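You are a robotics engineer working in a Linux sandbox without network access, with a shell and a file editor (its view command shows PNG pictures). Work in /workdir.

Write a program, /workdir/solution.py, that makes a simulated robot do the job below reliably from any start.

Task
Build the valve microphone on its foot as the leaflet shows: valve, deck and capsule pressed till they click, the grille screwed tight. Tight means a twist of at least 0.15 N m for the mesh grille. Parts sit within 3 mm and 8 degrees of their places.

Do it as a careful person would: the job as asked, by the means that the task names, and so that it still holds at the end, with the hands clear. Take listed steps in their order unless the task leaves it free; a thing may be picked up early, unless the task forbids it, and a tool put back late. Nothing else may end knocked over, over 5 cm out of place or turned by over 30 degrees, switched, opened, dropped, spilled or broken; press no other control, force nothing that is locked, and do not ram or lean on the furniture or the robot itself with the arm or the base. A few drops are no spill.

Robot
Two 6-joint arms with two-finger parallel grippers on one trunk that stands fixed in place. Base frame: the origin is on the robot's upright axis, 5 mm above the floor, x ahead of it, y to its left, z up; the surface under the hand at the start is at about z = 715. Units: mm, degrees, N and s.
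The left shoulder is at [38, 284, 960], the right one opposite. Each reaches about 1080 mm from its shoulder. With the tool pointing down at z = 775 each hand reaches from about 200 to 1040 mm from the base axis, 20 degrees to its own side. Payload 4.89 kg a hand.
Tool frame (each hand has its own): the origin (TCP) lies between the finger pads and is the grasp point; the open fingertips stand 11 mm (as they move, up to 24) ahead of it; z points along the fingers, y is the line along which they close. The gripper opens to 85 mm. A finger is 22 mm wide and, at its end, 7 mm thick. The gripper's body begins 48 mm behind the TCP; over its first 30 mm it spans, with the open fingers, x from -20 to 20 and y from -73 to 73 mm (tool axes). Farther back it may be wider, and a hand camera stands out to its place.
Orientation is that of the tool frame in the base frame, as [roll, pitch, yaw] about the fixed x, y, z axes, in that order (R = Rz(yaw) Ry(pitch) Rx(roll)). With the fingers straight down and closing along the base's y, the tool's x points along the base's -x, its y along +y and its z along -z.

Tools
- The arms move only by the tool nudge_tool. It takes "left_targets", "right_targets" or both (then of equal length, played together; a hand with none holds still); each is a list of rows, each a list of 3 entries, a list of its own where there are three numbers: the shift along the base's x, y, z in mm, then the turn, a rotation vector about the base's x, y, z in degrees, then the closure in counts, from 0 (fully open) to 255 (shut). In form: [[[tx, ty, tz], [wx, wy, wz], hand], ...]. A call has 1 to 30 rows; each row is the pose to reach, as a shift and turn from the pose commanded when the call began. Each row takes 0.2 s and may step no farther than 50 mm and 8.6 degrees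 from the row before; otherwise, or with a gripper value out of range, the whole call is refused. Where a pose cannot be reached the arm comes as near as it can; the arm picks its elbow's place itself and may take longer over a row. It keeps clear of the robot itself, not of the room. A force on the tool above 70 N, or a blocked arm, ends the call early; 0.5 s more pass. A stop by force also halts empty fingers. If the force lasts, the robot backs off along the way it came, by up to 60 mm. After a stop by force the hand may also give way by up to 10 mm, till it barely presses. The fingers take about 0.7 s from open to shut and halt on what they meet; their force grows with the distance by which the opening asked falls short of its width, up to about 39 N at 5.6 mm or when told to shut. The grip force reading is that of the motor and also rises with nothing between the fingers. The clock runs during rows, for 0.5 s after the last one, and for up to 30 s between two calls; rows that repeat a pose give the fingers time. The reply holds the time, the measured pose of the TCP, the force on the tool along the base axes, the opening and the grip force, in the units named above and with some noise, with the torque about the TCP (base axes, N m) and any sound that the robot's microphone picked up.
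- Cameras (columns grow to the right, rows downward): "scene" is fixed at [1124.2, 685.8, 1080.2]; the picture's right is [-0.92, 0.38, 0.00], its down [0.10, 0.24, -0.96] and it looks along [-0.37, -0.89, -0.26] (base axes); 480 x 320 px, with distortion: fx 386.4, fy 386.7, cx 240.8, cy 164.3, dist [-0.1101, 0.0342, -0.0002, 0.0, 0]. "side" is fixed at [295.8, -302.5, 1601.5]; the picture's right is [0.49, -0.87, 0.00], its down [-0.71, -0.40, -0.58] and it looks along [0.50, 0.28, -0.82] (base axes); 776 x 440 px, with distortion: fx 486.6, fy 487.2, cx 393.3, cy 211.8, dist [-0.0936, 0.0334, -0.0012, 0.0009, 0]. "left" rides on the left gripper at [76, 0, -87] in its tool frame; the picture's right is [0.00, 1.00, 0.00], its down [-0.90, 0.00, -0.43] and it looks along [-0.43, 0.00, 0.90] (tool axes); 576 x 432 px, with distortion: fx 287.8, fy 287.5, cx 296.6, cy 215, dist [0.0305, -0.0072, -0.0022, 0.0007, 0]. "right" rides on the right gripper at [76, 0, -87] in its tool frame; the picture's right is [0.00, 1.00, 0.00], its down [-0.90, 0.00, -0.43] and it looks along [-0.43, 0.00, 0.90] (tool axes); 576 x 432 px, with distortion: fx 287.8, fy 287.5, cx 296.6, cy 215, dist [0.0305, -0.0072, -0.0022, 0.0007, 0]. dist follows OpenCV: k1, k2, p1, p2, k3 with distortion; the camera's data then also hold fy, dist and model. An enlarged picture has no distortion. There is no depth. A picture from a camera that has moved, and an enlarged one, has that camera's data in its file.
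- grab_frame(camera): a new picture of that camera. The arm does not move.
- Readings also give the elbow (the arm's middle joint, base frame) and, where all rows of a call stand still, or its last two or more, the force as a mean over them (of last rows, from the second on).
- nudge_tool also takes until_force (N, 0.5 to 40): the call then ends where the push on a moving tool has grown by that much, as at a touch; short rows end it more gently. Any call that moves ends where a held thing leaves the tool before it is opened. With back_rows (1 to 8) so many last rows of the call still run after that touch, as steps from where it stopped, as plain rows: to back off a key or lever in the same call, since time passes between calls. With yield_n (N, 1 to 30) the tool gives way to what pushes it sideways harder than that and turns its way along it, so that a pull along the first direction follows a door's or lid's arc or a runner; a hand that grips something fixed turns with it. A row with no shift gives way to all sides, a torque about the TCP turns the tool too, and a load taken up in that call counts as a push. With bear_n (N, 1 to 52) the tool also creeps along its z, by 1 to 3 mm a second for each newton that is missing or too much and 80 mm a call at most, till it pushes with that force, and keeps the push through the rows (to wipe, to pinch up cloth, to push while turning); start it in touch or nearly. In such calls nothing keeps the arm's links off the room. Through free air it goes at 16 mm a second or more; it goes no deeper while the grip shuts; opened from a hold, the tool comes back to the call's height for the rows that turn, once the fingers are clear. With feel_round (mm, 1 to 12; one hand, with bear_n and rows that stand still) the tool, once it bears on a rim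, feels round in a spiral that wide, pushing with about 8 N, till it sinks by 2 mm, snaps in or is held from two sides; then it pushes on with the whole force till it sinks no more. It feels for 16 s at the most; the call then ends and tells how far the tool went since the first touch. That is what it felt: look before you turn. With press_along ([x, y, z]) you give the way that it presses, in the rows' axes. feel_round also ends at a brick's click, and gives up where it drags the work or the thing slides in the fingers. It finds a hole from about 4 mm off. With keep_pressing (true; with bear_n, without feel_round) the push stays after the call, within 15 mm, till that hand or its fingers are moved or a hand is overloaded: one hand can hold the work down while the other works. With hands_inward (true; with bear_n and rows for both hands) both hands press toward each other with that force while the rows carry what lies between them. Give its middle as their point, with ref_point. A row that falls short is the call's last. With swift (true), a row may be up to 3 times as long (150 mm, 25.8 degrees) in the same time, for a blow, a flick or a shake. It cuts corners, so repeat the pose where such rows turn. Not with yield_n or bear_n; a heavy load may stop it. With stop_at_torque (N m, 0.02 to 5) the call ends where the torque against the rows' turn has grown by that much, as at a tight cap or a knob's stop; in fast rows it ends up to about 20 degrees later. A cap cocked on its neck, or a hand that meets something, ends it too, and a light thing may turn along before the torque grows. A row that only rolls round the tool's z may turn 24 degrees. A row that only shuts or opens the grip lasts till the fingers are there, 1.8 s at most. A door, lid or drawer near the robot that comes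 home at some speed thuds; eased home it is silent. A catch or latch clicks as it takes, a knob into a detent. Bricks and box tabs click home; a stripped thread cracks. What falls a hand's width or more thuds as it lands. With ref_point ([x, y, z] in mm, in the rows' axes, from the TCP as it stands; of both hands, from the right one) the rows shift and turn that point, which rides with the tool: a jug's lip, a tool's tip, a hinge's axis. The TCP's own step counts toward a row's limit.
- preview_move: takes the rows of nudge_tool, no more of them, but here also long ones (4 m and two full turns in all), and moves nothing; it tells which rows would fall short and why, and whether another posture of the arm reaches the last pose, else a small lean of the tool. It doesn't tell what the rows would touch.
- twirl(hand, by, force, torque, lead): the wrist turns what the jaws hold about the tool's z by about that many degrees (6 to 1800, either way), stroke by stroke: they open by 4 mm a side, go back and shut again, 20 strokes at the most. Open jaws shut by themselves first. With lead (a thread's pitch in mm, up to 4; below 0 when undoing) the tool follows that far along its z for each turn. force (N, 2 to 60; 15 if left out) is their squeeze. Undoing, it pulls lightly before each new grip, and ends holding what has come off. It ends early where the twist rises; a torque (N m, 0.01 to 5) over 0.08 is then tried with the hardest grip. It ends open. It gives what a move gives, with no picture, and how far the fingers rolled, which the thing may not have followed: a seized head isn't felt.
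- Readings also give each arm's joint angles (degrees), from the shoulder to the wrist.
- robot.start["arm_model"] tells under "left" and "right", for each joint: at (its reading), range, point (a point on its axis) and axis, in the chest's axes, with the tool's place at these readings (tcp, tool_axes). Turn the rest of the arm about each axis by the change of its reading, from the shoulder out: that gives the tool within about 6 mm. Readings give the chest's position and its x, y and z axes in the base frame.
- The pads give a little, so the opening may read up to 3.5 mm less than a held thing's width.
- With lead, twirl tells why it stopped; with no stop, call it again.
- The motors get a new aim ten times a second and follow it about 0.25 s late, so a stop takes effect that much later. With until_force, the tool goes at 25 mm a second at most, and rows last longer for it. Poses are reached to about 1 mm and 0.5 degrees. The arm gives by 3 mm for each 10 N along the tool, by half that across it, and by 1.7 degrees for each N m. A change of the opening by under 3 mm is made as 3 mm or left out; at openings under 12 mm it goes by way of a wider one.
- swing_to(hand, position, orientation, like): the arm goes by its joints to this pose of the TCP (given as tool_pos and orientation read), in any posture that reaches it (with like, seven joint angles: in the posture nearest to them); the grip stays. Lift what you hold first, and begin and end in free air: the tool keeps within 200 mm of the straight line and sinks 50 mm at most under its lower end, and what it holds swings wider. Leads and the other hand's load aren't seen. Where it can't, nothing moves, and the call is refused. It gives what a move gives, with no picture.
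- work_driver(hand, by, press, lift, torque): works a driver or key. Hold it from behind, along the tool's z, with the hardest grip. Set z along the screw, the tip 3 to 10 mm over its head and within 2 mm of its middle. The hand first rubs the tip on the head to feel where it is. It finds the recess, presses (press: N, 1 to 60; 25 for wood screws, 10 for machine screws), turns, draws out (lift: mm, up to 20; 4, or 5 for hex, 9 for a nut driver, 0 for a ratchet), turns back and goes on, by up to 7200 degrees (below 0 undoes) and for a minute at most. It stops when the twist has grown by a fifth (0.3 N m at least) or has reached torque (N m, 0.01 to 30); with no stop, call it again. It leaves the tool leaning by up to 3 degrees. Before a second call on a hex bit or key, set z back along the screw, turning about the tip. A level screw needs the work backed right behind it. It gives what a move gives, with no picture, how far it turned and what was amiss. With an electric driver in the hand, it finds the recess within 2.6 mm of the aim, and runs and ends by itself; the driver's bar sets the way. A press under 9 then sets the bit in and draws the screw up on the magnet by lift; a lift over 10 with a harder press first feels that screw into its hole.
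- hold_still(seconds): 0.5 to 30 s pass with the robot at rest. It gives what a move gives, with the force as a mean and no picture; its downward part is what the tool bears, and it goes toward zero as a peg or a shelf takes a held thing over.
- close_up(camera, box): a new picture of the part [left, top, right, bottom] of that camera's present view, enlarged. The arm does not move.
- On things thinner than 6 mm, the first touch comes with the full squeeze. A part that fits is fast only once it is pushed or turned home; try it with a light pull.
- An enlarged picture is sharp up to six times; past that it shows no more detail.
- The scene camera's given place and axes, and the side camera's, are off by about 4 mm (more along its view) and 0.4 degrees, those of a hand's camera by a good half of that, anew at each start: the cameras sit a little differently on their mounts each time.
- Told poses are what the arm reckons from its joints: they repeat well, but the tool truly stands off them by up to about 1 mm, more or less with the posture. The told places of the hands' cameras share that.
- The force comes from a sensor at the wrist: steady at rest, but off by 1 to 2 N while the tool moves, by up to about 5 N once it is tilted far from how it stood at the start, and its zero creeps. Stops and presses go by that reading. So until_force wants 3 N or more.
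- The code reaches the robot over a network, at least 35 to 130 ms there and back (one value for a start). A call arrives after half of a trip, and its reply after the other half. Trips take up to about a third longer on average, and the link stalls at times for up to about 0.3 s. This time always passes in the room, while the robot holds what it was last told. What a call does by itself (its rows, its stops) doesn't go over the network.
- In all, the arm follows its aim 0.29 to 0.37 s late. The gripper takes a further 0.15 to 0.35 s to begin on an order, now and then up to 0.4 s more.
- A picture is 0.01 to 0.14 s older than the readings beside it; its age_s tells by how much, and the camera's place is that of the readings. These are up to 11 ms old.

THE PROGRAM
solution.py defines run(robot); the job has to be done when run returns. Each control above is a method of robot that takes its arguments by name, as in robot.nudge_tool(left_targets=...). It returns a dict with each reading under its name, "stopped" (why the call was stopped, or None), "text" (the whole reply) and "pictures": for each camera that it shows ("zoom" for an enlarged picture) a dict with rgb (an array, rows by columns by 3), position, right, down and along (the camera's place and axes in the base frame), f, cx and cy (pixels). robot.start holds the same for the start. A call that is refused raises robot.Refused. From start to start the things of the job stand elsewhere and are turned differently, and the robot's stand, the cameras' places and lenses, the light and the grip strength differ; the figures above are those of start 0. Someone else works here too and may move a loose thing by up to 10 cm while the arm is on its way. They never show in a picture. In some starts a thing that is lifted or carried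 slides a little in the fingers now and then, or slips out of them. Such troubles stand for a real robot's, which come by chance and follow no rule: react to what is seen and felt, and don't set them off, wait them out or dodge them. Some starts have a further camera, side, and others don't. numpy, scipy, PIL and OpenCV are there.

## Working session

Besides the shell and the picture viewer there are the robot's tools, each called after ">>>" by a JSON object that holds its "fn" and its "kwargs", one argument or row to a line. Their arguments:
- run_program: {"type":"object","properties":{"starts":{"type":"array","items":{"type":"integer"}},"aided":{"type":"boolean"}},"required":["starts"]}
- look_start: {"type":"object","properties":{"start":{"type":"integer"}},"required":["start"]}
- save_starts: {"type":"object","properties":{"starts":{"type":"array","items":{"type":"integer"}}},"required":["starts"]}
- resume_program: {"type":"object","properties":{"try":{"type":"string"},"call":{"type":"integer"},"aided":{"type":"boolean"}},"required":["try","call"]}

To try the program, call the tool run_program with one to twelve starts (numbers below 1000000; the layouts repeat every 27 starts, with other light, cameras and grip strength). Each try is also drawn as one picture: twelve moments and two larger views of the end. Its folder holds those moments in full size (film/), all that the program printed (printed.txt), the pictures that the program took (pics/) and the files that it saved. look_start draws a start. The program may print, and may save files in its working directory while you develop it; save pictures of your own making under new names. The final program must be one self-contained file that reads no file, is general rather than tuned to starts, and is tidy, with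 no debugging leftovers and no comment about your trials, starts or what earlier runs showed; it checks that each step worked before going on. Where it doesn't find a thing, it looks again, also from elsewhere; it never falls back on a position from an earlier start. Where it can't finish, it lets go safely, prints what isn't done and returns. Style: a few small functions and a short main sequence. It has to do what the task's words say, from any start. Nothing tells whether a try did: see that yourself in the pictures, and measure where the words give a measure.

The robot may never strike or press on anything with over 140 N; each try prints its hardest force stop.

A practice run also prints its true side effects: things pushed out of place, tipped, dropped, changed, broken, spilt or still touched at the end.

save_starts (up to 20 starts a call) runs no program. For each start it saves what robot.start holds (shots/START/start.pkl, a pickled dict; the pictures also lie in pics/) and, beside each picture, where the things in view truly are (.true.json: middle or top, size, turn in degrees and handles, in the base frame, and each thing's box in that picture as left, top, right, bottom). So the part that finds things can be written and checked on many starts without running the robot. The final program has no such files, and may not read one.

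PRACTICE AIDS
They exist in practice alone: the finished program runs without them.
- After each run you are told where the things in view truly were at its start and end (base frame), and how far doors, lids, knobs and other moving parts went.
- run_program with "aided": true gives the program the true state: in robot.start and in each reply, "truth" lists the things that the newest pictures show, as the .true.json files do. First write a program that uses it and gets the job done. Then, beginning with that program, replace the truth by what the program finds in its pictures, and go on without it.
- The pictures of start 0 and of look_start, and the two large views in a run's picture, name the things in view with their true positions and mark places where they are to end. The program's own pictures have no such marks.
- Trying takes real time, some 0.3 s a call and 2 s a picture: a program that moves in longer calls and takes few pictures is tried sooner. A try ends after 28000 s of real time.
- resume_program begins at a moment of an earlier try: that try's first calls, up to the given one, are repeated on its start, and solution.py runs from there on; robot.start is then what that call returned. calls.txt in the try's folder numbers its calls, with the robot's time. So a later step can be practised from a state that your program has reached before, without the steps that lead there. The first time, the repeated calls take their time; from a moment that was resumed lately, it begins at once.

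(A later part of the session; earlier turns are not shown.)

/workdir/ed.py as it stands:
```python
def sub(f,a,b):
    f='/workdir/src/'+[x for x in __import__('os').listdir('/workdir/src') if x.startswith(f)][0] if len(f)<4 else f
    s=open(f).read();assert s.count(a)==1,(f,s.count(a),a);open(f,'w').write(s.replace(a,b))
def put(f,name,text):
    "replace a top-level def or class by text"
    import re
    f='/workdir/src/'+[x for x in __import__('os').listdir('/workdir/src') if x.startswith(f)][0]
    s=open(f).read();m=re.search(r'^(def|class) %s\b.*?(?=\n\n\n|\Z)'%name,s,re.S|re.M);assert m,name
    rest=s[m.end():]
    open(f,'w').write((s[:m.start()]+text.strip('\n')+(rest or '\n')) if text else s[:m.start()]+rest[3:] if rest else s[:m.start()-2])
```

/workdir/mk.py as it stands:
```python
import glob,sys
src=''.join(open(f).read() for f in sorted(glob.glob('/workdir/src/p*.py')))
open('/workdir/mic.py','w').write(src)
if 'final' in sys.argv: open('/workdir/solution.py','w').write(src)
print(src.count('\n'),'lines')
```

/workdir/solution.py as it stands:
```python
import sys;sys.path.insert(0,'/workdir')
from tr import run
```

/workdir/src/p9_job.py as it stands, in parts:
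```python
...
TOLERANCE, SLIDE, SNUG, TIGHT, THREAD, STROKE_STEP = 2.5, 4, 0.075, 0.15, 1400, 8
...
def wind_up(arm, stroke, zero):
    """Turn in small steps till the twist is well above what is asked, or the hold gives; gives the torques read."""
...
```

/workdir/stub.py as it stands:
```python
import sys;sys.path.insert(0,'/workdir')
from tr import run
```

```bash
cd /workdir && cat src/p9_job.py
```

```text
# ---------------------------------------------------------------- handling the parts

def fit_nearby(part, views, others):
    """The part as the views show it, at most two centimetres from where it was thought to be."""
    poses = [shift(*part.middle) @ turn(z=angle) @ shift(*-part.middle) @ part.pose for angle in (0, -5, 5)]
    fit = best([slide(placed(part, pose), views, grid(18, 1.2), others) for pose in poses], 1)[0]
    fit.swell = 0
    locate(fit, views, [4, 4, 3, 3, 3, 0.01, 1], fit.pose[:3, :3], others, 85, slack=5, reaches=(1.3, 0.8, 0.5, 0.3))
    return fit


def examine(world, arm, part):
    """Measure a loose part from close by; gives it as it is, and the views."""
    others, part.spin_known = world.others(part), False
    arm.open_to(85)
    views = (views_of(world, arm, part.middle, part.reach + 16, (200, 260), 2, 20)
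             or views_of(world, arm, part.middle, part.reach + 16, (330, 400), 2, 12))
    fits = [way for start in both_ways(part) for way in both_ways(fit_nearby(start, views, others))]
    part = max((slide(fit, views, hiders=others) for fit in fits), key=lambda fit: fit.evidence)
    if abs(part.pose[2, 2]) > 0.999:
        upright = turn(*np.degrees(np.cross(part.pose[:3, 2], UP)) * np.sign(part.pose[2, 2]))
        part.pose = shift(*part.middle) @ upright @ shift(*-part.middle) @ part.pose
    spread = [1, 1, 1, sway(part), sway(part), 0.01, 0.5]
    if locate(part, views, spread, part.pose[:3, :3], others, 85) < 0.38 or abs(part.swell) > 4.5:
        raise Lost('the %s is not where it was' % part.name)
    if part.name == 'card':
        part = keyed(part, views, others)
    else:
        part.pose = part.pose @ turn(z=bearing(part.pose[2, :3]))
    world.parts[part.name] = part
    return part, views


def both_ways(part):
    """The part, and the part turned end for end, unless it lies on its side as a hand has put it."""
    laid = part.handled and abs(part.pose[2, 2]) < 0.3
    return [part] if laid else [part, placed(part, part.pose @ end_for_end(part))]


def sway(part):
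    """By how many degrees a loose part's axis may be off: not at all if it stands squarely."""
    return 0.01 if abs(part.pose[2, 2]) > 0.9999 else 0.5


def keyed(part, views, hiders=()):
    """The part, turned so that its two holes lie as the views show them."""
    part = spun(part, views, hiders, range(0, 180, 2))
    locate(part, views, [0.5, 0.5, 0.5, sway(part), sway(part), 4, 0.01], part.pose[:3, :3], hiders)
    return part


def pick(world, arm, part, grip, views, final):
    """Take the part with this grip, after a last look, and lift it."""
    arm.opening = min(grip.width + OPENING, 85)
    arm.open_to(arm.opening)
    travel(world, arm, part.pose @ grip.pose @ shift(z=-STANDOFF))
    last, others = arm.look(part.middle, part.reach + 10), world.others(part)
    spread = [1, 1, 1, sway(part), sway(part), 2 if part.name == 'card' else 0.01, 0.7]
    if locate(copy.copy(part), [last], spread, part.pose[:3, :3], others, arm.width, slack=2) < 0.33:
        raise Lost('the %s has been moved' % part.name)
    locate(part, views + [last], spread, part.pose[:3, :3], others, arm.width)
    arm.go(part.pose @ grip.pose @ shift(z=-25), until_force=8)
    arm.go(part.pose @ grip.pose, mm=2.5, until_force=6)
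    if norm((part.pose @ grip.pose - arm.pose)[:3, 3]) > 3:
        raise Trouble('the hand does not get to the %s' % part.name)
    held = inv(arm.pose) @ part.pose
    held[1, 3] -= apply(held, grip.pose[None, :3, 3] * UP)[0, 1]
    arm.open_to(grip.width - 8 if part.name == 'foam' else 0)
    if abs(arm.width + 2 - grip.width) > 4.5 and part.name != 'foam':
        raise Lost('the fingers missed the %s' % part.name)
    part.pose, part.handled = arm.pose @ held, True
    world.uses[grip.kind] += 1
    if final:
        check_hold(arm, part, spin=0.01, swell=0.5)
    arm.part, arm.held = part, inv(arm.pose) @ part.pose
    lift(world, arm)
    arm.clicks_owed = int(part.name in CLICKING)


def lift(world, arm):
    """Raise the held part till it is free; let go if it holds fast."""
    name = arm.part.name
    if arm.move(shift(z=headroom(world, arm.part, arm.part.pose)) @ arm.pose, mm=5, until_force=6)['stopped']:
        let_go(arm)
        arm.clicks_owed = 0
        raise Lost('the %s does not come free' % name)


def fit_in_hand(arm, part, views, spin, swell):
    """The held part as the views show it, and their support; only clear signs make it slid or turned far."""
    across, axis, fit, slid = arm.pose[:3, 1], part.pose[:3, 2], copy.copy(part), copy.copy(part)
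    axes = Rotation.from_matrix(np.c_[np.cross(across, axis), across, axis]).as_matrix()
    spread = [0.6, 0.5, 0.6, 0.1, 1, spin, swell]
    support = locate(fit, views, spread, axes, width=arm.width, slack=1.5)
    rival = locate(slid, views, [2, 0.5, 5, 0.3, 6, spin, swell], axes, width=arm.width, slack=9,
                   reaches=(2, 1.3, 0.8, 0.5, 0.3, 0.2))
    if rival > support + 0.06 + 0.015 * norm(difference(fit.pose, slid.pose)[1]):
        fit, support = slid, rival
    if spin > 1:
        turned = spun(fit, views, angles=range(-36, 37, 2))
        if turned.evidence > slide(fit, views).evidence + 8:
            return turned, locate(turned, views, spread, axes, width=arm.width)
    return fit, support


def check_hold(arm, part, spin=2, swell=0.1):
    """See how the part now sits between the fingers; of the squeezed foam, only that it is there."""
    views = [arm.look(part.middle, part.reach + 9)]
    if part.name == 'foam':
        fit, support = part, hue_share(part, views)
    else:
        fit, support = fit_in_hand(arm, part, views, spin if part.name == 'card' else 0.01, swell)
    if support < 0.28:
        raise Lost('the %s does not sit in the fingers as it should' % part.name)
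    part.pose, part.swell, arm.held = fit.pose, fit.swell, inv(arm.pose) @ fit.pose


def let_go(arm):
    """Open the fingers a little and draw them back."""
    arm.part = None
    arm.open_to(arm.opening)
    arm.go(arm.pose @ shift(z=-STANDOFF), mm=15)


def best_turn(world, arm, goals):
    """Of these poses for the held part, the one with the most room for the arm."""
    rise = headroom(world, arm.part, goals[0])
    poses = np.array(goals) @ inv(arm.held)
    costs = awkwardness(world, arm, poses, arm.width + 2, rise) + outlook(world, arm.part, np.array(goals))
    if costs.min() >= NEVER:
        raise NoWay('the %s cannot be put there with this grip' % arm.part.name)
    return goals[np.argmin(costs + 0.2 * norm(poses[:, :3, 0] - arm.pose[:3, 0], axis=1))]


def set_down(world, arm):
    """Put the held part on a free spot: upright if the grip allows, else on its side."""
    part, pads_level = arm.part, turn(z=-bearing(arm.held[2 if abs(arm.held[2, 2]) < 0.7 else 0, :3]))
    for tilts in (*rests(part), (180,)):
        with contextlib.suppress(NoWay):
            goals = np.vstack([spins(stand) for stand in stands(world, arm, part, tilts)])
            goal = best_turn(world, arm, goals @ pads_level)
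            travel(world, arm, shift(z=45) @ goal @ inv(arm.held))
            arm.move(shift(z=8) @ goal @ inv(arm.held), mm=5, until_force=4)
            arm.move(shift(z=-8) @ goal @ inv(arm.held), mm=1.5, until_force=3)
            return let_go(arm)
    raise NoWay('there is no place to put the %s down' % part.name)


def show_underside(world, arm):
    """Let the other hand's camera find the holes under the held deck."""
    viewer, deck = world.partner(arm), arm.part
    poses = [frame((x, 30 * arm.side + y, world.table + z)) @ turn(z=-yaw * arm.side) @ turn(y=-tilt) @ DOWN
             for z in (230, 280) for y in (0, 100) for x in (560, 480) for yaw, tilt in ((90, 60), (70, 70))]
    poses = [pose for pose in poses if world.clearance(arm, joints_for(arm.side, pose[None]))[0] > 30]
    for _ in visit(world, arm, poses):
        spots = viewpoints(world, viewer, deck.middle, (260, 310), 999, (50, 60, 70, 80), (0,), 25)
        spots.sort(key=lambda pose: unit((pose @ viewer.eye)[:3, 3] - deck.middle) @ deck.pose[:3, 2])
        for _ in visit(world, viewer, spots[:6:2]):
            views, fit = [viewer.look(deck.middle, deck.reach + 14)], copy.copy(deck)
            if locate(fit, views, [4, 4, 4, 1, 1, 0.01, 0.5], fit.pose[:3, :3], slack=9) > 0.35:
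                spin = turn(z=difference(deck.pose, keyed(fit, views).pose)[1] @ deck.pose[:3, 2])
                arm.held, deck.spin_known = arm.held @ spin, True
                return park(world, viewer, world.foot.middle)
        park(world, viewer, world.foot.middle)
    raise Trouble('the holes under the deck were not seen')


def plan_fetch(world, arms, part, reluctance):
    """The arm and the grip to take the part with, and whether it can be built in with that grip."""
    options = [(0, world.builder, None)] + [
        (reluctance * (k + 1) + 10 * (arm is not world.builder), arm, tilts)
        for k, tilts in enumerate(rests(part)) for arm in arms if k == 0 or part.pose[2, 2] < 0.5]
    cost, chosen = np.inf, (None, None, False)
    for extra, arm, tilts in options:
        if arm in arms and extra < cost:
            grip = plan_grasp(world, arm, part, stands(world, arm, part, tilts) if tilts else seats(world, part))
            if grip and grip.cost + extra < cost:
                cost, chosen = grip.cost + extra, (arm, grip, not tilts)
    return chosen


def choose_arm(world, part, reluctance):
    """The arm that is to take the part, or None. If neither has room, less is allowed for the blur of the clutter."""
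    for daring in (0, 20):
        world.daring = daring
        armless = copy.copy(world)
        armless.arms = []
        arm, _, _ = plan_fetch(armless, [world.builder, world.partner(world.builder)], part, reluctance)
        if arm:
            return arm
    return None


def fetch(world, name, may_clear=True):
    """End with the part in the building hand, held so that it can be built in; turn or pass it over if need be."""
    for reluctance in (25, 30, 40, 60, 120, 240):
        arm = choose_arm(world, world.parts[name], reluctance)
        if not arm:
            if may_clear and make_room(world, world.parts[name]):
                continue
            break
        park(world, world.partner(arm), world.parts[name].middle)
        part, views = examine(world, arm, world.parts[name])
        _, grip, final = plan_fetch(world, [arm], part, reluctance)
        if grip:
            pick(world, arm, part, grip, views, final)
            if final:
                return
            set_down(world, arm)
    raise Lost('the %s cannot be gripped where it seems to be' % name)


def make_room(world, part):
    """Move the loose part that lies nearest to this one to a free spot; tells whether any was in the way."""
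    gap, name = min([(part.distance(apply(other.pose, other.rim)).min(), other.name)
                     for other in world.others(part) if other.name in SEATS], default=(NEVER, None))
    if gap < 50:
        fetch(world, name, may_clear=False)
        set_down(world, world.builder)
    return gap < 50


# ---------------------------------------------------------------- building

# How far above its seat a part may stand before it is pressed or screwed home.
PROUD = collections.defaultdict(float, valve=7.3, deck=2.5, capsule=2.5, grille=6.5, foam=35)
CLICK_FORCES, GENTLE_FORCES = (12, 20, 28, 36, 44) + (52,) * 10, (7,)
TOLERANCE, SLIDE, SNUG, TIGHT, THREAD, STROKE_STEP = 2.5, 4, 0.075, 0.15, 1400, 8


def check_foot(world, arm):
    """Measure the foot from where the hand stands; tells whether it is still in its place."""
    foot = copy.copy(world.foot)
    foot.pose = shift(z=world.level(foot.middle[None])[0] - foot.pose[2, 3]) @ foot.pose
    views = [arm.look(foot.pose[:3, 3] + UP * 0.45 * foot.height, 0.9 * foot.reach)]
    there = locate(foot, views, [2, 2, 0.15, 0.01, 0.01, 2, 0.3], hiders=[arm.part], width=arm.width, slack=6,
                   reaches=(1.3, 0.8, 0.5, 0.3, 0.2)) > 0.45
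    if there:
        world.parts['foot'] = foot
    return there


def lower(world, arm, spin, wary):
    """Bring the held part over its seat and down, if wary only with the foot in sight; tells whether it got there."""
    name, proud = arm.part.name, max(PROUD[arm.part.name], TOLERANCE)
    height, guided = np.array(SEATS[name]) * world.size
    goals = [pose for seat in seats(world, arm.part) for pose in spins(seat)[::HALF_TURN if name in KEYED else 1]]
    seat, held = turn(z=spin) @ inv(world.foot.pose) @ best_turn(world, arm, goals), arm.held

    def tool(above):
        return world.foot.pose @ shift(z=above) @ seat @ inv(arm.held)
    travel(world, arm, tool(world.foot.height - height + 20))
    for above in sorted({world.foot.height + 12, guided + 6}, reverse=True):
        arm.ease(tool(above - height), until_force=5)
        check_hold(arm, arm.part)
        if (not check_foot(world, arm) and wary) or norm(difference(held, arm.held)[1]) > 8:
            return False
    arm.go(tool(guided - height + 3))
    arm.move(tool(proud - 7.5 if name == 'foam' else -6), mm=2.5, until_force=4)
    for feel in (0, 0, 1.5, 2.5):
        if arm.pose[2, 3] > tool(proud)[2, 3]:
            if feel:
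                arm.bear([arm.pose] * 3, 9, feel_round=feel)
            deeper = shift(z=(tool(-12) - arm.pose)[2, 3]) @ arm.pose
            arm.move(deeper, mm=2.5, until_force=17 if name == 'valve' else 9)
    *aside, above = (arm.pose - tool(0))[:3, 3]
    return -4.5 < above < proud and norm(aside) < 4


def guide_foam(arm):
    """Let the squeezed foam become round again, and guide it down between the fingers so that it does not cock."""
    foam, arm.part = arm.part, None
    arm.open_to(2 * foam.radius - 2)
    arm.move(shift(z=-21) @ arm.pose, mm=2.5, until_force=4)


def insert(world, arm):
    """Put the held part on the foot and let go of it."""
    part = arm.part
    for attempt, spin in enumerate((0, 0, 4, -4)):
        if lower(world, arm, spin, wary=not attempt):
            break
        lift(world, arm)
        if not check_foot(world, arm):
            seek_foot(world, arm)
    else:
        raise Trouble('the %s does not go into its place' % part.name)
    if part.name == 'foam':
        guide_foam(arm)
    let_go(arm)
    if not check_seat(world, arm, part, PROUD[part.name] + TOLERANCE):
        raise Trouble('the %s sits askew' % part.name)


def above_seat(world, part):
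    """How far above its seat the part stands; NEVER unless it is upright on the foot's axis."""
    middle = shift(z=part.height / 2)
    offsets = [inv(seat @ middle) @ part.pose @ middle for seat in seats(world, part)]
    return min(abs(o[2, 3]) if norm(o[:2, 3]) < 3 and o[2, 2] > 0.99 else NEVER for o in offsets)


def check_seat(world, arm, part, allowed):
    """Tell whether a part on the foot stands at most so far above its seat; in doubt, look from more sides."""
    views, heights = [arm.look(part.middle, part.reach + 20)], np.outer(np.arange(-PROUD[part.name] - 4, 8, 0.7), UP)
    for doubt in (1, 0):
        if not doubt:
            views += views_of(world, arm, part.middle, part.reach + 20, (220, 280), 2, 20)
        fits = [slide(way, views, heights, [world.foot]) for way in (both_ways(part) if part.name == 'can' else [part])]
        fit = max(fits, key=lambda fit: fit.evidence)
        support = locate(fit, views, [0.5, 0.5, 3, 0.5, 0.5, 0.01, 0.2], hiders=[world.foot], width=arm.width, slack=2)
        if support > 0.4 + 0.18 * doubt and above_seat(world, fit) < allowed - doubt:
            break
    if support <= 0.4:
        raise Lost('the %s is not on the foot' % part.name)
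    part.pose = fit.pose
    return above_seat(world, part) < allowed


def push(arm, goal, forces):
    """Push down along the upright line through the goal, harder and then rocking, till it clicks; then ease off."""
    for k, force in enumerate(forces):
        rock = 0.25 * max(k - 6, 0) * turn(z=90 * k)[:3, 0]
        arm.bear([shift(*rock + UP * (arm.pose - goal)[2, 3]) @ goal] * 10, force)
        if arm.clicks_owed <= 0 or (goal - arm.pose)[2, 3] > 10:
            break
    arm.bear([arm.pose] * 10, 5)


def press(world, arm, part, forces):
    """Push on the part's top with the shut fingers."""
    top = SEATS[part.name][0] * part.size + part.height
    options = [(3 * cost + extra, pose) for *tilt, cost in TILTS[:9]
               for poses in [spins(world.foot.pose) @ pads_at(top + 1, 0, *tilt)]
               for pose, extra in zip(poses, awkwardness(world, arm, poses, 0, 40, [part.name], back=0)
                                      + 0.2 * norm(poses[:, :3, 0] - arm.pose[:3, 0], axis=1))]
    cost, goal = min(options, key=lambda option: option[0])
    if cost >= NEVER:
        raise NoWay('there is no room to press the %s' % part.name)
    arm.open_to(0)
    travel(world, arm, shift(z=PROUD[part.name] + 20) @ goal)
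    arm.move(shift(z=-8) @ goal, mm=2.5, until_force=4)
    push(arm, goal, forces)
    arm.go(shift(z=35) @ goal, mm=10)
    arm.open_to(60)


def plan_stroke(world, arm, grille):
    """The tool poses of as long a clockwise stroke on the grille's upper end as the arm can make."""
    axis, width = seats(world, grille)[0], 2 * grille.radius
    axis[:2, 3] = grille.pose[:2, 3]
    turns = np.array([turn(z=-angle) for angle in range(0, 600, STROKE_STEP)])
    for *tilt, _ in TILTS:
        poses = axis @ turns @ pads_at(34 * grille.size, width, *tilt)
        free = awkwardness(world, arm, poses, 85 - OPENING, 30, [grille.name]) < 15
        runs = [[pose for pose, _ in run] for usable, run in itertools.groupby(zip(poses, free), lambda pair: pair[1])
                if usable]
        if runs and len(max(runs, key=len)) > 7:
            return max(runs, key=len)[:26]
    raise NoWay('there is no room to turn the grille')


def strokes(world, arm, grille, degrees):
    """Bring the hand over the grille, again and again, to turn it so far clockwise; yields the stroke's poses."""
    stroke, arm.opening = plan_stroke(world, arm, grille)[::np.sign(degrees)], 85
    travel(world, arm, stroke[0] @ shift(z=-STANDOFF))
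    for _ in range(0, abs(degrees), STROKE_STEP * (len(stroke) - 1)):
        reached = np.argmin([norm(difference(arm.pose, pose)[1]) for pose in stroke])
        unhindered(arm.follow(shift(z=30) @ stroke[reached::-1]))
        yield stroke


def at_height(arm, poses):
    """The poses, brought to just under the height at which the tool stands."""
    return shift(z=(arm.pose - poses[0])[2, 3] - 1) @ poses


@contextlib.contextmanager
def pinching(arm, grille, pose, squeeze=85):
    """Hold the grille for a while from this tool pose, with the opening so much under its width."""
    arm.open_to(85)
    arm.go(pose, mm=4, until_force=6)
    arm.open_to(2 * grille.radius - squeeze)
    if abs(arm.width + 2 - 2 * grille.radius) > 4.5:
        raise Lost('the fingers missed the grille')
    yield
    arm.open_to(85)


def wind_up(arm, stroke, zero):
    """Turn in small steps till the twist is well above what is asked, or the hold gives; gives the torques read."""
    twists = [TIGHT]
    steps = (pose for pair in zip(stroke, stroke[1:])
             for pose in between(*pair, degrees=1.2 if twists[-1] > SNUG else STROKE_STEP / 2 + 1))
    for pose in steps:
        unhindered(arm.bear(at_height(arm, [pose] * 3), 14 if max(twists[-3:]) > SNUG else 7))
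        twists.append(arm.torque[2] - zero)
        firm = min(twists[-4:]) > 1.6 * TIGHT or twists[-1] > 2 * TIGHT
        if firm or arm.clicks_owed > 0 or (pose - arm.pose)[2, 3] > SLIDE:
            break
    return zero + np.array(twists[1:])


def tighten(arm, grille, stroke, squeeze):
    """One stroke with the grille between the fingers; tells how it then sits."""
    zero = arm.torque[2]
    with pinching(arm, grille, stroke[0], squeeze):
        torques = wind_up(arm, stroke, zero)
    twists = torques - arm.torque[2]
    if twists[-1] > 1.55 * TIGHT:
        return 'tight'
    return 'snug' if twists.max() > SNUG or (stroke[0] - arm.pose)[2, 3] > SLIDE else 'loose'


def run_down(arm, grille, stroke):
    """One stroke with the fingertips on top, since a grip may pry the deck loose; tells how the grille then sits."""
    arm.open_to(1.3 * grille.radius)
    zero = arm.torque[2]
    if not arm.move(shift(z=6) @ stroke[0], mm=2.5, until_force=4)['stopped']:
        raise Lost('the fingers missed the grille')
    arm.bear([arm.pose] * 5, 12)
    stopped = arm.bear(at_height(arm, stroke[1:]), 12, stop_at_torque=1.25 * SNUG)['stopped']
    torque = zero + 1.6 * SNUG if stopped else arm.torque[2]
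    arm.move(shift(z=20) @ arm.pose)
    return 'snug' if torque - arm.torque[2] > SNUG else 'loose'


def screw(world, arm, grille):
    """Run the grille down and tighten it with no more squeeze than it takes; bearing down keeps the foot still."""
    state, squeeze = 'loose', 3.5
    for k, stroke in enumerate(strokes(world, arm, grille, 3 * THREAD)):
        overdue = (k - 3) * STROKE_STEP * len(stroke) > THREAD
        if state == 'loose' and not overdue:
            state = run_down(arm, grille, stroke)
        else:
            state = tighten(arm, grille, stroke if state == 'loose' else stroke[:6], squeeze)
            squeeze *= 1.7 if state == 'snug' else 1
        if state == 'tight' or arm.clicks_owed > 0:
            break
    else:
        raise Trouble('the grille does not get tight')
    let_go(arm)
    if arm.clicks_owed > 0:
        reseat_deck(world, arm, grille)
        raise Trouble('the deck came loose under the grille')


def reseat_deck(world, arm, grille):
    """Undo the grille and push the deck home with it; the deck does not click while the thread holds."""
    for stroke in strokes(world, arm, grille, -THREAD):
        with pinching(arm, grille, stroke[0]):
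            arm.bear(at_height(arm, stroke), 12)
    with pinching(arm, grille, arm.pose):
        push(arm, arm.pose, CLICK_FORCES[:6])
    let_go(arm)
    if arm.clicks_owed > 0:
        press(world, arm, grille, CLICK_FORCES[:6])


def build_in(world, name):
    """Do one step of the leaflet."""
    arm = world.builder
    if name not in world.parts:
        raise Lost('the %s has not been found' % name)
    if above_seat(world, world.parts[name]) >= PROUD[name] + TOLERANCE:
        fetch(world, name)
        if name == 'deck':
            show_underside(world, arm)
        park(world, world.partner(arm), world.foot.middle)
        insert(world, arm)
    part = world.parts[name]
    if name == 'grille':
        screw(world, arm, part)
    elif arm.clicks_owed > 0 or above_seat(world, part) >= TOLERANCE:
        press(world, arm, part, CLICK_FORCES if name in CLICKING else GENTLE_FORCES)
    if not check_seat(world, arm, part, TOLERANCE) or arm.clicks_owed > 0:
        raise Trouble('the %s did not go home' % name)
    world.parts['foot'] = Part('foot', world.size, world.foot.pose, (*world.foot.built, world.parts.pop(name).name))


# ---------------------------------------------------------------- the job

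# A measurement that has nothing to work on ends in a ValueError or an IndexError.
SETBACKS = (Trouble, ValueError, IndexError)


def empty_hands(world):
    """Put down what a hand still holds, and open it."""
    for arm in world.arms:
        if arm.part:
            lift(world, arm)
            set_down(world, arm)
        elif arm.closure:
            let_go(arm)
        arm.open_to(85)


def insist(world, task, *names):
    """Do a task; after a mishap, free the hands, seek what was lost and begin again."""
    mishap = None
    for attempt in range(9):
        try:
            if mishap:
                empty_hands(world)
            if names and (isinstance(mishap, Lost) or attempt % 3 == 2):
                if attempt % 3 == 2:
                    seek_foot(world, world.builder)
                if not find_parts(world, names):
                    raise Lost('the %s is nowhere to be seen' % names)
            return task(world, *names)
        except SETBACKS as trouble:
            print('Mishap:', trouble)
            mishap = trouble
            world.mishaps += [arm.pose for arm in world.arms]
    raise mishap


def withdraw(world):
    empty_hands(world)
    for arm in world.arms if world.parts else ():
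        park(world, arm, world.foot.middle)


def run(robot):
    world = World([Arm(robot, name) for name in SIDES])
    try:
        insist(world, survey)
        for name in SEATS:
            insist(world, build_in, name)
    except SETBACKS as trouble:
        print('Stopped, because %s. Not built in: %s.' % (trouble, ', '.join(world.to_do)))
    with contextlib.suppress(*SETBACKS):
        insist(world, withdraw)
```

```bash
cd /workdir && cat src/p1_base.py
```

```text
import collections
import contextlib
import copy
import functools
import itertools
import re

import cv2
import numpy as np
from numpy.linalg import inv, norm
from scipy import ndimage
from scipy.spatial import cKDTree
from scipy.spatial.distance import cdist
from scipy.spatial.transform import Rotation


class Trouble(Exception):
    """A step did not work."""


class NoWay(Trouble):
    """A move could not be planned."""


class Lost(Trouble):
    """A part is not where it was thought to be."""


# ---------------------------------------------------------------- poses (4 x 4, mm, degrees)

def frame(position=(0, 0, 0), axes=np.eye(3)):
    pose = np.eye(4)
    pose[:3, :3], pose[:3, 3] = axes, position
    return pose


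def shift(x=0, y=0, z=0):
    return frame((x, y, z))


def turn(x=0, y=0, z=0):
    return frame(axes=Rotation.from_rotvec((x, y, z), degrees=True).as_matrix())


def step(six):
    return shift(*six[:3]) @ turn(*six[3:6])


def apply(pose, points):
    return points @ np.swapaxes(pose[..., :3, :3], -1, -2) + pose[..., None, :3, 3]


def unit(v):
    return v / (norm(v, axis=-1, keepdims=True) + 1e-12)


def bearing(v):
    return np.degrees(np.arctan2(v[1], v[0]))


def difference(start, goal):
    """The shift and the rotation vector, in base axes, that lead from start to goal."""
    rotation = Rotation.from_matrix(goal[:3, :3] @ start[:3, :3].T)
    return goal[:3, 3] - start[:3, 3], rotation.as_rotvec(degrees=True)


def between(start, goal, mm=45, degrees=8):
    """Poses on the straight way to goal, without start."""
    move, rotation = difference(start, goal)
    n = int(np.ceil(max(norm(move) / mm, norm(rotation) / degrees, 1)))
    return [frame(start[:3, 3] + move * k, turn(*rotation * k)[:3, :3] @ start[:3, :3])
            for k in np.arange(1, n + 1) / n]


DOWN = turn(y=180)
UP = np.array([0, 0, 1.0])


# ---------------------------------------------------------------- the arms

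SIDES = {'left': 1, 'right': -1}
UPPER_ARM, FOREARM, WRIST_STEP, WRIST_SIDE, HAND_LENGTH = 425, 392, 100, 134, 242
JOINT_RANGE = np.array([[-160, -85, 15, -55, 25, -166], [160, 105, 156, 260, 155, 166]])


def arm_base(side):
    return np.array([60, 420 * side, 960.0])


def arm_plane(heading):
    zero = np.zeros_like(heading)
    return (np.stack([np.cos(heading), np.sin(heading), zero], -1),
            np.stack([-np.sin(heading), np.cos(heading), zero], -1))


def dot(a, b):
    return (a * b).sum(-1)


def joints_for(side, poses, leeway=0):
    """Joint angles that reach the tool poses, NaN where none do."""
    x, y, z, at = (poses[..., :3, k] for k in range(4))
    wrist = at - HAND_LENGTH * z - arm_base(side)
    aside = WRIST_SIDE / norm(wrist[..., :2], axis=-1)
    heading = np.arctan2(wrist[..., 1], wrist[..., 0]) + side * np.arcsin(np.where(aside < 1, aside, np.nan))
    ahead, across = arm_plane(heading)
    link = unit(np.cross(z, across))
    out, up = dot(wrist - WRIST_STEP * link, ahead), (wrist - WRIST_STEP * link)[..., 2]
    stretch = (out ** 2 + up ** 2 - UPPER_ARM ** 2 - FOREARM ** 2) / (2 * UPPER_ARM * FOREARM)
    elbow = np.arccos(np.clip(stretch, -1, 1))
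    lift = np.arctan2(out, up) - np.arctan2(FOREARM * np.sin(elbow), UPPER_ARM + FOREARM * np.cos(elbow))
    q = np.degrees(np.stack([
        -side * heading, lift, elbow, lift + elbow + np.arctan2(link[..., 2], dot(link, ahead)),
        np.arccos(np.clip(side * dot(z, across), -1, 1)), np.arctan2(-side * dot(y, link), -dot(x, link))], -1))
    within = ((q >= JOINT_RANGE[0] - leeway) & (q <= JOINT_RANGE[1] + leeway)).all(-1, keepdims=True)
    return np.where(within, q, np.nan)


def chain(side, joints):
    """The tool poses at these joint angles, and the two ends of each of the arm's links."""
    q = np.radians(np.moveaxis(joints, -1, 0))[..., None]
    ahead, across = arm_plane(-side * q[0, ..., 0])
    inward = -side * across
    base = arm_base(side) + 0 * ahead
    elbow = base + UPPER_ARM * (np.sin(q[1]) * ahead + np.cos(q[1]) * UP)
    end = elbow + FOREARM * (np.sin(q[1] + q[2]) * ahead + np.cos(q[1] + q[2]) * UP)
    link = np.cos(q[3] - q[1] - q[2]) * ahead + np.sin(q[3] - q[1] - q[2]) * UP
    wrist = end + WRIST_STEP * link + WRIST_SIDE * inward
    z = side * np.cos(q[4]) * across + np.sin(q[4]) * np.cross(across, link)
    x = -np.cos(q[5]) * link + side * np.sin(q[5]) * np.cross(z, link)
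    poses = np.zeros(z.shape[:-1] + (4, 4))
    poses[..., :3, :] = np.stack([x, np.cross(z, x), z, wrist + HAND_LENGTH * z], -1)
    poses[..., 3, 3] = 1
    return poses, [(base + 138 * inward, elbow + 138 * inward), (elbow + 147 * inward, elbow + 27 * inward),
                   (elbow + 9 * inward, end + 9 * inward + 8 * unit(end - elbow)),
                   (end - 13 * inward, end + WRIST_SIDE * inward),
                   (wrist - 120 * link, wrist), (wrist - 20 * z, wrist + 110 * z)]


def fingertip(width):
    """How far the fingertips stand ahead of the TCP at this opening."""
    return np.sqrt(57.15 ** 2 - (width / 2 - 4.9) ** 2) - 32.04


def camera_pose(picture):
    axes = np.array([picture[k] for k in ('right', 'down', 'along')], float).T
    return frame(picture['position'], Rotation.from_matrix(axes).as_matrix())


def lens_matrix(picture):
    return np.array([[picture['f'], 0, picture['cx']], [0, picture['f'], picture['cy']], [0, 0, 1]])


def unhindered(reply):
    if reply['stopped']:
        raise Trouble(reply['stopped'])


class Arm:
    """An arm with its camera; part is what it holds, and held the pose of that in the tool frame."""

    def __init__(self, robot, name):
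        self.robot, self.name, self.side = robot, name, SIDES[name]
        self.closure, self.opening, self.clicks_owed = 0, 85, 0
        self.part = self.held = None
        self.read(robot.start)
        self.lens = robot.start['pictures'][name]
        self.eye = self.told_eye = inv(self.pose) @ camera_pose(self.lens)

    def call(self, tool, **arguments):
        try:
            return getattr(self.robot, tool)(**arguments)
        except self.robot.Refused as refusal:
            raise Trouble('%s was refused: %s' % (tool, refusal)) from None

    def read(self, reply):
        axes = Rotation.from_euler('xyz', reply[self.name + '_orientation'], degrees=True).as_matrix()
        self.stand(frame(reply[self.name + '_tool_pos'], axes))
        self.width = reply[self.name + '_width']
        self.force = np.array(reply[self.name + '_contact_force'])
        self.torque = np.array(reply[self.name + '_wrist_torque'])
        heard = ''.join(re.findall('heard:.*', reply['text']))
        self.clicks_owed += heard.count('pop') - heard.count('snap') - heard.count('click')
        if self.part and ('left the tool' in (reply['stopped'] or '') or self.width < 4):
            name, self.part = self.part.name, None
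            raise Lost('the %s slipped out of the fingers' % name)
        return reply

    def stand(self, pose):
        self.pose = pose
        if self.part:
            self.part.pose = pose @ self.held

    @property
    def joints(self):
        return joints_for(self.side, self.pose, leeway=360)

    @property
    def load(self):
        return apply(self.held, self.part.rim) if self.part else None

    def follow(self, poses, degrees=8.5, **options):
        """Go through the poses, up to the first stop; gives the last reply."""
        while True:
            poses = between(self.pose, poses[0], 49, degrees) + list(poses[1:])
            rows = [[*(v.tolist() for v in difference(self.pose, pose)), self.closure] for pose in poses[:30]]
            reply, poses = self.read(self.call('nudge_tool', **{self.name + '_targets': rows}, **options)), poses[30:]
            if reply['stopped'] or not poses:
                return reply

    def move(self, goal, mm=45, **options):
        """A straight move, as far as the arm reaches."""
        poses = np.array(between(self.pose, goal, mm))
        poses = poses[~np.isnan(joints_for(self.side, poses, leeway=10)).any(1)]
        return self.follow(list(poses) or [self.pose], **options)

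    def go(self, goal, mm=45, **options):
        """A straight move on which nothing should be met."""
        unhindered(self.move(goal, mm, **options))

    def ease(self, goal, **options):
        """Come down on the goal in rows that are short enough to leave no lag, yet not skipped."""
        poses = between(self.pose, shift(z=5) @ goal, 12) if self.pose[2, 3] > goal[2, 3] + 7 else []
        unhindered(self.follow(poses + [shift(z=2.4) @ goal, goal], **options))

    def bear(self, poses, force, **options):
        """Go through the poses while pushing down with this force."""
        return self.follow(poses, bear_n=force, press_along=[0, 0, -1], **options)

    def open_to(self, width):
        self.closure = int(np.clip(round((85 - width) * 3), 0, 255))
        if self.follow([self.pose])['stopped']:
            self.follow([self.pose])

    def photograph(self, box):
        picture = self.call('close_up', camera=self.name, box=[int(v) for v in box])['pictures']['zoom']
        self.stand(camera_pose(picture) @ inv(self.told_eye))
        return View(picture['rgb'], lens_matrix(picture), self.pose, self.eye)

    def look(self, point=None, radius=None):
        """An undistorted picture of the whole view, or of so much round a point."""
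        size = np.array(self.lens['rgb'].shape[1::-1])
        middle, half = size / 2, size / 2
        if point is not None:
            seen = lens_matrix(self.lens) @ apply(inv(self.pose @ self.eye), np.array([point]))[0]
            half = half * np.clip(2 * radius * self.lens['f'] / seen[2] / size[1], 1 / 6, 1)
            middle = np.clip(seen[:2] / seen[2], half, size - half)
        return self.photograph([*(middle - half), *(middle + half)])

    def look_closely(self):
        """The view above the fingers at three times the size, put together from enlarged pictures."""
        whole, size = self.look(), np.array(self.lens['rgb'].shape[1::-1])
        enlarge, shape = np.diag([3.0, 3, 1]), (3 * whole.size[0], 2 * whole.size[1])
        rgb = cv2.warpAffine(whole.rgb, enlarge[:2], shape, borderMode=cv2.BORDER_REPLICATE)
        for corner in itertools.product((0, 0.32, 0.64), (0, 0.32)):
            tile = self.photograph([*(size * corner), *(size * np.add(corner, 0.36))])
            warp = (enlarge @ whole.matrix @ inv(tile.matrix))[:2]
            inside = cv2.warpAffine(np.ones(tile.size[::-1], 'u1'), warp, shape, flags=cv2.INTER_NEAREST) > 0
            patch = cv2.warpAffine(tile.rgb, warp, shape, borderMode=cv2.BORDER_REPLICATE)[inside]
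            rgb[inside] = np.minimum(patch * (rgb[inside].mean(0) / patch.mean(0)), 255)
        return View(rgb, enlarge @ whole.matrix, self.pose, self.eye)
```

```bash
cd /workdir && cat src/p7_survey.py; cat tr.py; cat sl.sh lg.sh tz.sh
```

```text
# ---------------------------------------------------------------- the survey

def scan(world, arm, spread=50):
    """Measure what the hand's camera sees, by two small moves toward the other arm and upward."""
    start, views = arm.pose, [arm.look()]
    across = start[:3, 1] * np.sign(start[:3, 1] @ (-0.5, -arm.side, 0))
    for move in (across, across / 2 - 0.9 * (start @ arm.eye)[:3, 1]):
        arm.go(shift(*move * spread) @ start)
        views.append(arm.look())
    world.scans.append(Scan(views, world.arms))
    arm.go(start)


def redraw(world):
    """Map what the scans show besides the known parts."""
    for seen, part in itertools.product(world.scans, world.parts.values()):
        seen.points = seen.points[part.distance(seen.points) > 30]
    points = cloud(world.scans)
    if world.board is None:
        world.table = table_height(points)
    world.clutter = Clutter(points, world.table, world.scans)


def draw_back(arm):
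    """Take the hand a little toward the arm's base: the one way that is sure to be free."""
    out = (arm.pose[:3, 3] - arm_base(arm.side)) * (1, 1, 0)
    arm.go(shift(*-unit(out) * np.clip(norm(out) - 280, 0, 60)) @ arm.pose, mm=12)


def map_bench(world):
    """Look round with the wrists alone, before the arms are moved through unknown space."""
    for arm in world.arms:
        draw_back(arm)
        home = arm.joints
        looks = [(*home[:3], home[1] + home[2] + raised, 90 + inward, -rolled)
                 for raised, inward, rolled in ((0, 0, 0), (22, 10, 20), (45, 42, 35))]
        for _ in visit(world, arm, chain(arm.side, np.array(looks))[0]):
            scan(world, arm)
        travel(world, arm, chain(arm.side, home)[0])
    redraw(world)


def map_towers(world):
    """Let the arm with more room look at what towers over the bench, before and after the other arm draws back."""
    towers = world.clutter.towers
    gaps = np.array([norm(towers - chain(arm.side, arm.joints)[1][2][1][:2], axis=1) for arm in world.arms])
    arm, tower = world.arms[gaps.min(1).argmax()], np.r_[towers[gaps.min(0).argmin()], 1200]
    for count in (2, 3):
        for _ in visit(world, arm, viewpoints(world, arm, tower, (480, 560, 640), count, (70, 85), (0,), 90)):
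            scan(world, arm, 65)
        redraw(world)
        for each in (arm, world.partner(arm)):
            park(world, each, tower)


def park(world, arm, point):
    """Draw the arm back to where it has room, and is out of the other arm's way to the point."""
    poses = np.array([frame((x, arm.side * y, z)) @ DOWN for x in (260, 320, 400, 480) for y in range(50, 501, 50)
                      for z in (1100, 1200) if norm((x, y) - arm_base(1)[:2]) > 255])
    joints, way = joints_for(arm.side, poses), np.linspace(arm_base(-arm.side), point, 30)[:, None, :2]
    merit = (6 * np.minimum(world.clearance(arm, joints, ignore=SIDES), 80)
             + np.minimum(norm(poses[:, :2, 3] - way, axis=2).min(0), 500)
             - 0.2 * norm(poses[:, :3, 3] - arm.pose[:3, 3], axis=1) - np.nan_to_num(abs(joints - arm.joints)[:, 0]))
    if not any(norm(np.concatenate(difference(arm.pose, pose))) < 5 for pose in poses[merit > merit.max() - 40]):
        next(visit(world, arm, poses[np.argsort(-merit)[:12]]), None)


def views_of(world, arm, point, radius, distances, count, room=35):
    """Enlarged pictures of what lies round a point, from several sides."""
    poses = viewpoints(world, arm, point, distances, count, room=room)
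    return [arm.look(point, radius) for _ in visit(world, arm, poses)]


def find_foot(world):
    """Find the foot, choose the arm that builds on it, and measure the foot and that arm's camera together."""
    views = [seen.view for seen in world.scans if seen.view.pose[2, 2] < -0.5]
    places = grid(480, 80) + (780, 0, world.table + 14)
    for foot in likely_feet(views, places[abs(places[:, 0] - 780) < 250]):
        for arm in world.arms:
            park(world, arm, foot.middle)
        arm = max(world.arms, key=lambda arm: len(viewpoints(world, arm, foot.middle, [290], 999)) + 6 * arm.side)
        views = views_of(world, arm, foot.middle, 100, [290], 4)
        if len(views) > 2 and locate(foot, views, [5, 5, 5, 0.01, 0.01, 3, 0.01], width=85, slack=15, reaches=(2, 1)):
            foot = spun(foot, views)
            eye = arm.eye
            for _ in range(2):
                foot, support = calibrate_on_foot(arm, foot, views)
            if support > 0.6:
                world.parts['foot'], world.builder, world.size = foot, arm, foot.size
                return
            arm.eye = eye
    raise Trouble('the foot was not found')


def seek_foot(world, arm):
    """Find the foot again after it has been moved."""
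    foot, others = world.foot, world.others(world.foot)
    views = views_of(world, arm, foot.middle, 190, [400], 3)
    moves = grid(130, 2.6)
    moves[:, 2] = world.level(foot.middle + moves) - foot.pose[2, 3]
    foot = spun(slide(foot, views, moves), views)
    views = views_of(world, arm, foot.middle, foot.reach + 10, (290, 340), 3)
    locate(foot, views, [5, 5, 2, 0.01, 0.01, 3, 0.01], hiders=others, width=arm.width, slack=8, reaches=(2, 1))
    foot = spun(foot, views)
    if locate(foot, views, [2, 2, 1, 0.01, 0.01, 3, 0.01], hiders=others, width=arm.width) < 0.45:
        raise Trouble('the foot was not found again')
    world.parts['foot'] = foot


def find_parts(world, wanted):
    """Seek all loose parts over the board, then farther round while any of the wanted ones is missing."""
    foot, builder, views = world.foot, world.builder, []
    middle = world.board[0] if world.board else foot.pose
    rounds = [(builder, [(-140, 0, 0), (150, 0, 0)], 3, 200),
              (builder, [(-260, -150, 0), (-260, 150, 0), (280, 150, 0), (280, -150, 0)], 2, 400),
              (world.partner(builder), [(-200, 0, 0), (200, 0, 0)], 3, 400)]
    last_seen = [world.parts[name].middle for name in wanted if name in world.parts]
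    for arm, spots, count, margin in rounds:
        park(world, world.partner(arm), foot.middle)
        for spot in [*apply(middle, np.array(spots)), *last_seen[:not views]]:
            views += [arm.look_closely() for _ in visit(world, arm, viewpoints(world, arm, spot, [400], count))]
        if world.board is None:
            world.board, world.table = find_board(foot, views), foot.pose[2, 3] - BOARD_THICKNESS
        places, known, world.parts = foot.pose[:3, 3] + grid(600, 100), world.parts, {'foot': foot}
        recognise(world, world.to_do + ['holder'], views, places[world.beyond_board(places) < margin])
        missing = [name for name in wanted if name not in world.parts]
        world.parts = {**known, **world.parts}
        if not missing:
            break
    redraw(world)
    return not missing


def survey(world):
    for arm in world.arms:
        calibrate_by_pads(arm)
    map_bench(world)
    if len(world.clutter.towers):
        map_towers(world)
    find_foot(world)
    find_parts(world, SEATS)
    pose, half = world.board
    known = [*apply(pose, grid(1, 2) * (*half, 0)), *(part.middle for part in world.parts.values())]
    world.ground = cv2.convexHull(np.float32(known)[:, :2].copy())
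"development runner: traces mic.py, saves overlays and checkpoints"
import sys,time,traceback,os
os.environ['OPENBLAS_NUM_THREADS']='1'
from dev import *
cv2.setNumThreads(1)
S=dict(t=0,n=0,d=0,t0=time.time());LOG=None
def log(*a):
    global LOG
    LOG=LOG or open('log.txt','w');print('%4d %6.1f'%(S['n'],S['t']),' '*S['d'],*a,file=LOG,flush=True)
class Proxy:
    def __init__(s,r): s.r=r;s.start=r.start;s.Refused=r.Refused
    def __getattr__(s,k):
        f=getattr(s.r,k)
        def g(**a):
            S['n']+=1;r=f(**a);S['t']=r.get('time',S['t']);S['last']=r
            heard=re.findall('heard:.*',r['text']);opt={x:y for x,y in a.items() if x in('bear_n','until_force','feel_round','stop_at_torque')}
            if r['stopped'] or heard or 'bear_n' in a:
                h='left' if 'left_targets' in a else 'right'
                log('>',*heard,h[0],opt,r.get(h+'_tool_pos'),'F',r.get(h+'_contact_force'),'M',r.get(h+'_wrist_torque'),'w',r.get(h+'_width'),(r['stopped'] or '')[:(45 if 'changed by' in (r['stopped'] or '') else 170)])
            return r
        return g
def brief(x):
    if isinstance(x,(Part,Arm)): return x.name
    if isinstance(x,str): return x
    if isinstance(x,Grip): return 'grip(tilt %d cost %.0f)'%(np.degrees(np.arccos(-x.pose[2,2]*.99999))*np.sign(-x.pose[2,0]+1e-9),x.cost)
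    if isinstance(x,(float,bool,np.floating)): return '%.2f'%x
    return ''
def dump(w):
    if isinstance(w,World): pickle.dump(w,open('w%d.pkl'%S['n'],'wb'))
def trace(name):
    f=getattr(mic,name)
    def g(*a,**k):
        log(name,*filter(None,map(brief,a)));S['d']+=1
        if name=='set_down': dump(a[0])
        if os.path.exists('/workdir/STOP') and name==open('/workdir/STOP').read().strip(): raise RuntimeError('stop')
        try:
            r=f(*a,**k)
            if brief(r): log('=',brief(r))
            return r
        except SETBACKS as e:
            if not hasattr(e,'told'): e.told=1;log('!!',type(e).__name__,e,'' if isinstance(e,Trouble) else traceback.format_exc());S['bad']=S.get('bad',0)+1;dump(a[0])
            raise
        finally: S['d']-=1
    setattr(mic,name,g)
_locate=mic.locate
def locate2(part,views,spread,axes=np.eye(3),hiders=(),width=None,**k):
    p0=part.pose;m0=part.middle;r=_locate(part,views,spread,axes,hiders,width,**k);who=sys._getframe(1).f_code.co_name
    if who not in('likeliest','likely_feet'):
        for v in views[-2:]: show(v,[part],f'{who}_{part.name} {r:.2f}',hiders,width)
        log('fit#%d'%N[0],who,part.name,len(views),'%.2f'%r,(part.middle-m0)@axes,difference(p0,part.pose)[1]@axes,'sw %.2f'%part.swell)
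    return r
mic.locate=locate2
_slide=mic.slide
def slide2(part,views,*a,**k):
    r=_slide(part,views,*a,**k)
    if part.name=='can' and 'check_seat' in [sys._getframe(i).f_code.co_name for i in (1,2)]: log('way',round(r.pose[2,2]),'ev %.0f'%r.evidence)
    return r
mic.slide=slide2
def checkpoint(world,tag):
    robot=world.arms[0].robot;r=robot.hold_still(seconds=.5);os.makedirs('/workdir/ck',exist_ok=True)
    pickle.dump((world,S['n']),open(f'/workdir/ck/{start_no()}_{r["time"]}.pkl','wb'))
    log('CHECKPOINT',tag,'MB',__import__('resource').getrusage(0).ru_maxrss//1024,'real %.0f'%(time.time()-S['t0']));S.setdefault('ck',[]).append(f"{tag[:4]}@{S['n']}")
def run(robot):
    for n in 'map_bench find_foot find_parts examine pick set_down show_underside lower insert check_seat press screw fetch let_go seek_foot empty_hands reseat_deck'.split():
        if hasattr(mic,n): trace(n)
    if robot.start['time']>1: robot.start['pictures']=pickle.load(open('/workdir/shots/1/start.pkl','rb'))['pictures']
    robot=Proxy(robot);survey0,build0=mic.survey,mic.build_in
    def survey(world):
        if robot.start['time']<1: survey0(world);log(world.builder.name,world.size,{k:p.middle.round().tolist() for k,p in world.parts.items()});return
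        t=robot.start['time'];f=min(glob.glob(f'/workdir/ck/{start_no()}_*.pkl'),key=lambda f:abs(float(f[:-4].split('_')[-1])-t))
        w,S['n']=pickle.load(open(f,'rb'));world.__dict__.update(w.__dict__)
        for a in world.arms: a.robot=robot;a.__dict__.setdefault('opening',85);a.__dict__.setdefault('clicks_owed',0);a.read(robot.start)
    def build_in(world,name):
        if name in world.foot.built: return
        if os.path.exists('/workdir/CK') and S.get('name')!=name: checkpoint(world,name)
        if S.get('name')!=name: S['bad']=0
        if S['bad']>3: raise RuntimeError('too many mishaps')
        S['name']=name
        log('=====',name);S['world']=world;return build0(world,name)
    mic.survey,mic.build_in=survey,build_in
    try: mic.run(robot)
    except Exception as e: log(traceback.format_exc());print('EXC',repr(e))
    w=S.get('world');print('built',w and len(w.foot.built),'t',S['t'],'real %.0f'%(time.time()-S['t0']),*S.get('ck',[])[-2:],'MB',__import__('resource').getrusage(0).ru_maxrss//1024)
#!/bin/bash
# short log: sl.sh run from to
awk -v a=${2:-0} -v b=${3:-99999} '$1>=a && $1<=b' runs/$1/log.txt | grep -v -E "fit#|let_go| > |CHECKPOINT|check_seat|insert|fetch|= 1.00|empty_hands" | sed -E 's/ +/ /g; s/^ ?([0-9]+) [0-9.]+/\1/; s/left/L/; s/right/R/; s/grip\(tilt //; s/ cost /\//; s/\) ([01])\.00/ f\1/' | cut -c1-90 | paste -sd'|'
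#!/bin/bash
# compact log: lg.sh run from to
awk -v a=${2:-0} -v b=${3:-99999} '$1>=a && $1<=b' runs/$1/log.txt | grep -v -E 'plan_grasp|let_go|fetch' | sed -E "s/ +/ /g; s/stopped in row ([0-9]+) \((left|right) hand\):/r\1/; s/the force on th.*//; s/'//g; s/until_force/uf/; s/\[ /[/g; s/ \]/]/g; s/, /,/g" | cut -c1-${W:-170}
#!/bin/bash
# tighten phase: z sink, Fz, Mz per step
python3 - "$@" <<'PY'
import sys,re
for run in sys.argv[1:]:
    L=open('runs/%s/log.txt'%run).read().split('===== grille')
    if len(L)<2: continue
    out=[];z0=None
    for l in L[1].split('===== foam')[0].splitlines():
        m=re.search(r"bear_n': 14.*?\[(.*?)\] F \[(.*?)\] M \[(.*?)\]",l);h=re.findall(r'heard: (\w+)',l)
        if m:
            p,f,t=[[float(v) for v in s.split(',')] for s in m.groups()]
            if z0 is None: z0=p[2];out.append('|')
            out.append('%.0f/%.0f/%d'%(z0-p[2],f[2],round(100*t[2])))
        else: z0=None
        out+=h
    print(run,*out[:34])
PY
```

```bash
cd /workdir && python3 - <<'E'
from ed import *
sub('p9',"""        torques = wind_up(arm, stroke, zero)
    twists = torques - arm.torque[2]
    if twists[-1] > 1.55 * TIGHT:
        return 'tight'
    return 'snug' if twists.max() > SNUG or (stroke[0] - arm.pose)[2, 3] > SLIDE else 'loose'
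""","""        torques = wind_up(arm, stroke, zero)
        slid = (stroke[0] - arm.pose)[2, 3] > SLIDE
    twists = torques - arm.torque[2]
    if twists[-1] > 1.55 * TIGHT:
        return 'tight'
    return 'snug' if twists.max() > SNUG or slid else 'loose'
""")
E
python3 mk.py; cp stub.py solution.py; python3 -c "import mic"; ls CK STOP 2>&1; diff bak/c13/p9_job.py src/p9_job.py; diff bak/c13/p7_survey.py src/p7_survey.py; df -h /workdir | tail -1; free -m
```

```text
1863 lines
ls: cannot access 'STOP': No such file or directory
CK
230c230
< TOLERANCE, SNUG, TIGHT, THREAD, STROKE_STEP = 2.5, 0.075, 0.15, 1400, 8
---
> TOLERANCE, SLIDE, SNUG, TIGHT, THREAD, STROKE_STEP = 2.5, 4, 0.075, 0.15, 1400, 8
390a391,404
> def wind_up(arm, stroke, zero):
>     """Turn in small steps till the twist is well above what is asked, or the hold gives; gives the torques read."""
>     twists = [TIGHT]
>     steps = (pose for pair in zip(stroke, stroke[1:])
>              for pose in between(*pair, degrees=1.2 if twists[-1] > SNUG else STROKE_STEP / 2 + 1))
>     for pose in steps:
>         unhindered(arm.bear(at_height(arm, [pose] * 3), 14 if max(twists[-3:]) > SNUG else 7))
>         twists.append(arm.torque[2] - zero)
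>         firm = min(twists[-4:]) > 1.6 * TIGHT or twists[-1] > 2 * TIGHT
>         if firm or arm.clicks_owed > 0 or (pose - arm.pose)[2, 3] > SLIDE:
>             break
>     return zero + np.array(twists[1:])
> 
> 
392,393c406,407
<     """Turn on in small steps till the twist at rest is well above what is asked; tells how the grille then sits."""
<     twists, zero = [TIGHT], arm.torque[2]
---
>     """One stroke with the grille between the fingers; tells how it then sits."""
>     zero = arm.torque[2]
395,403c409,414
<         for pair in zip(stroke, stroke[1:]):
<             for pose in between(*pair, degrees=1.2 if twists[-1] > SNUG else STROKE_STEP / 2 + 1):
<                 unhindered(arm.bear(at_height(arm, [pose] * 3), 14))
<                 twists.append(arm.torque[2] - zero)
<                 if min(twists[-4:]) > 1.6 * TIGHT or twists[-1] > 2 * TIGHT:
<                     return 'tight'
<                 if arm.clicks_owed > 0 or (pose - arm.pose)[2, 3] > 4:
<                     return 'snug'
<     return 'snug' if max(twists[1:]) > SNUG else 'loose'
---
>         torques = wind_up(arm, stroke, zero)
>         slid = (stroke[0] - arm.pose)[2, 3] > SLIDE
>     twists = torques - arm.torque[2]
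>     if twists[-1] > 1.55 * TIGHT:
>         return 'tight'
>     return 'snug' if twists.max() > SNUG or slid else 'loose'
408a420
>     zero = arm.torque[2]
412c424,425
<     stopped, twist = arm.bear(at_height(arm, stroke[1:]), 12, stop_at_torque=1.25 * SNUG)['stopped'], arm.torque[2]
---
>     stopped = arm.bear(at_height(arm, stroke[1:]), 12, stop_at_torque=1.25 * SNUG)['stopped']
>     torque = zero + 1.6 * SNUG if stopped else arm.torque[2]
414c427
<     return 'snug' if stopped or twist - arm.torque[2] > SNUG else 'loose'
---
>     return 'snug' if torque - arm.torque[2] > SNUG else 'loose'
25a26,31
> def draw_back(arm):
>     """Take the hand a little toward the arm's base: the one way that is sure to be free."""
>     out = (arm.pose[:3, 3] - arm_base(arm.side)) * (1, 1, 0)
>     arm.go(shift(*-unit(out) * np.clip(norm(out) - 280, 0, 60)) @ arm.pose, mm=12)
> 
> 
28a35
>         draw_back(arm)
/dev/vda        252G   26G   57G  31% /
               total        used        free      shared  buff/cache   available
Mem:            3984         449        3159          13         666        3535
Swap:              0           0           0
```

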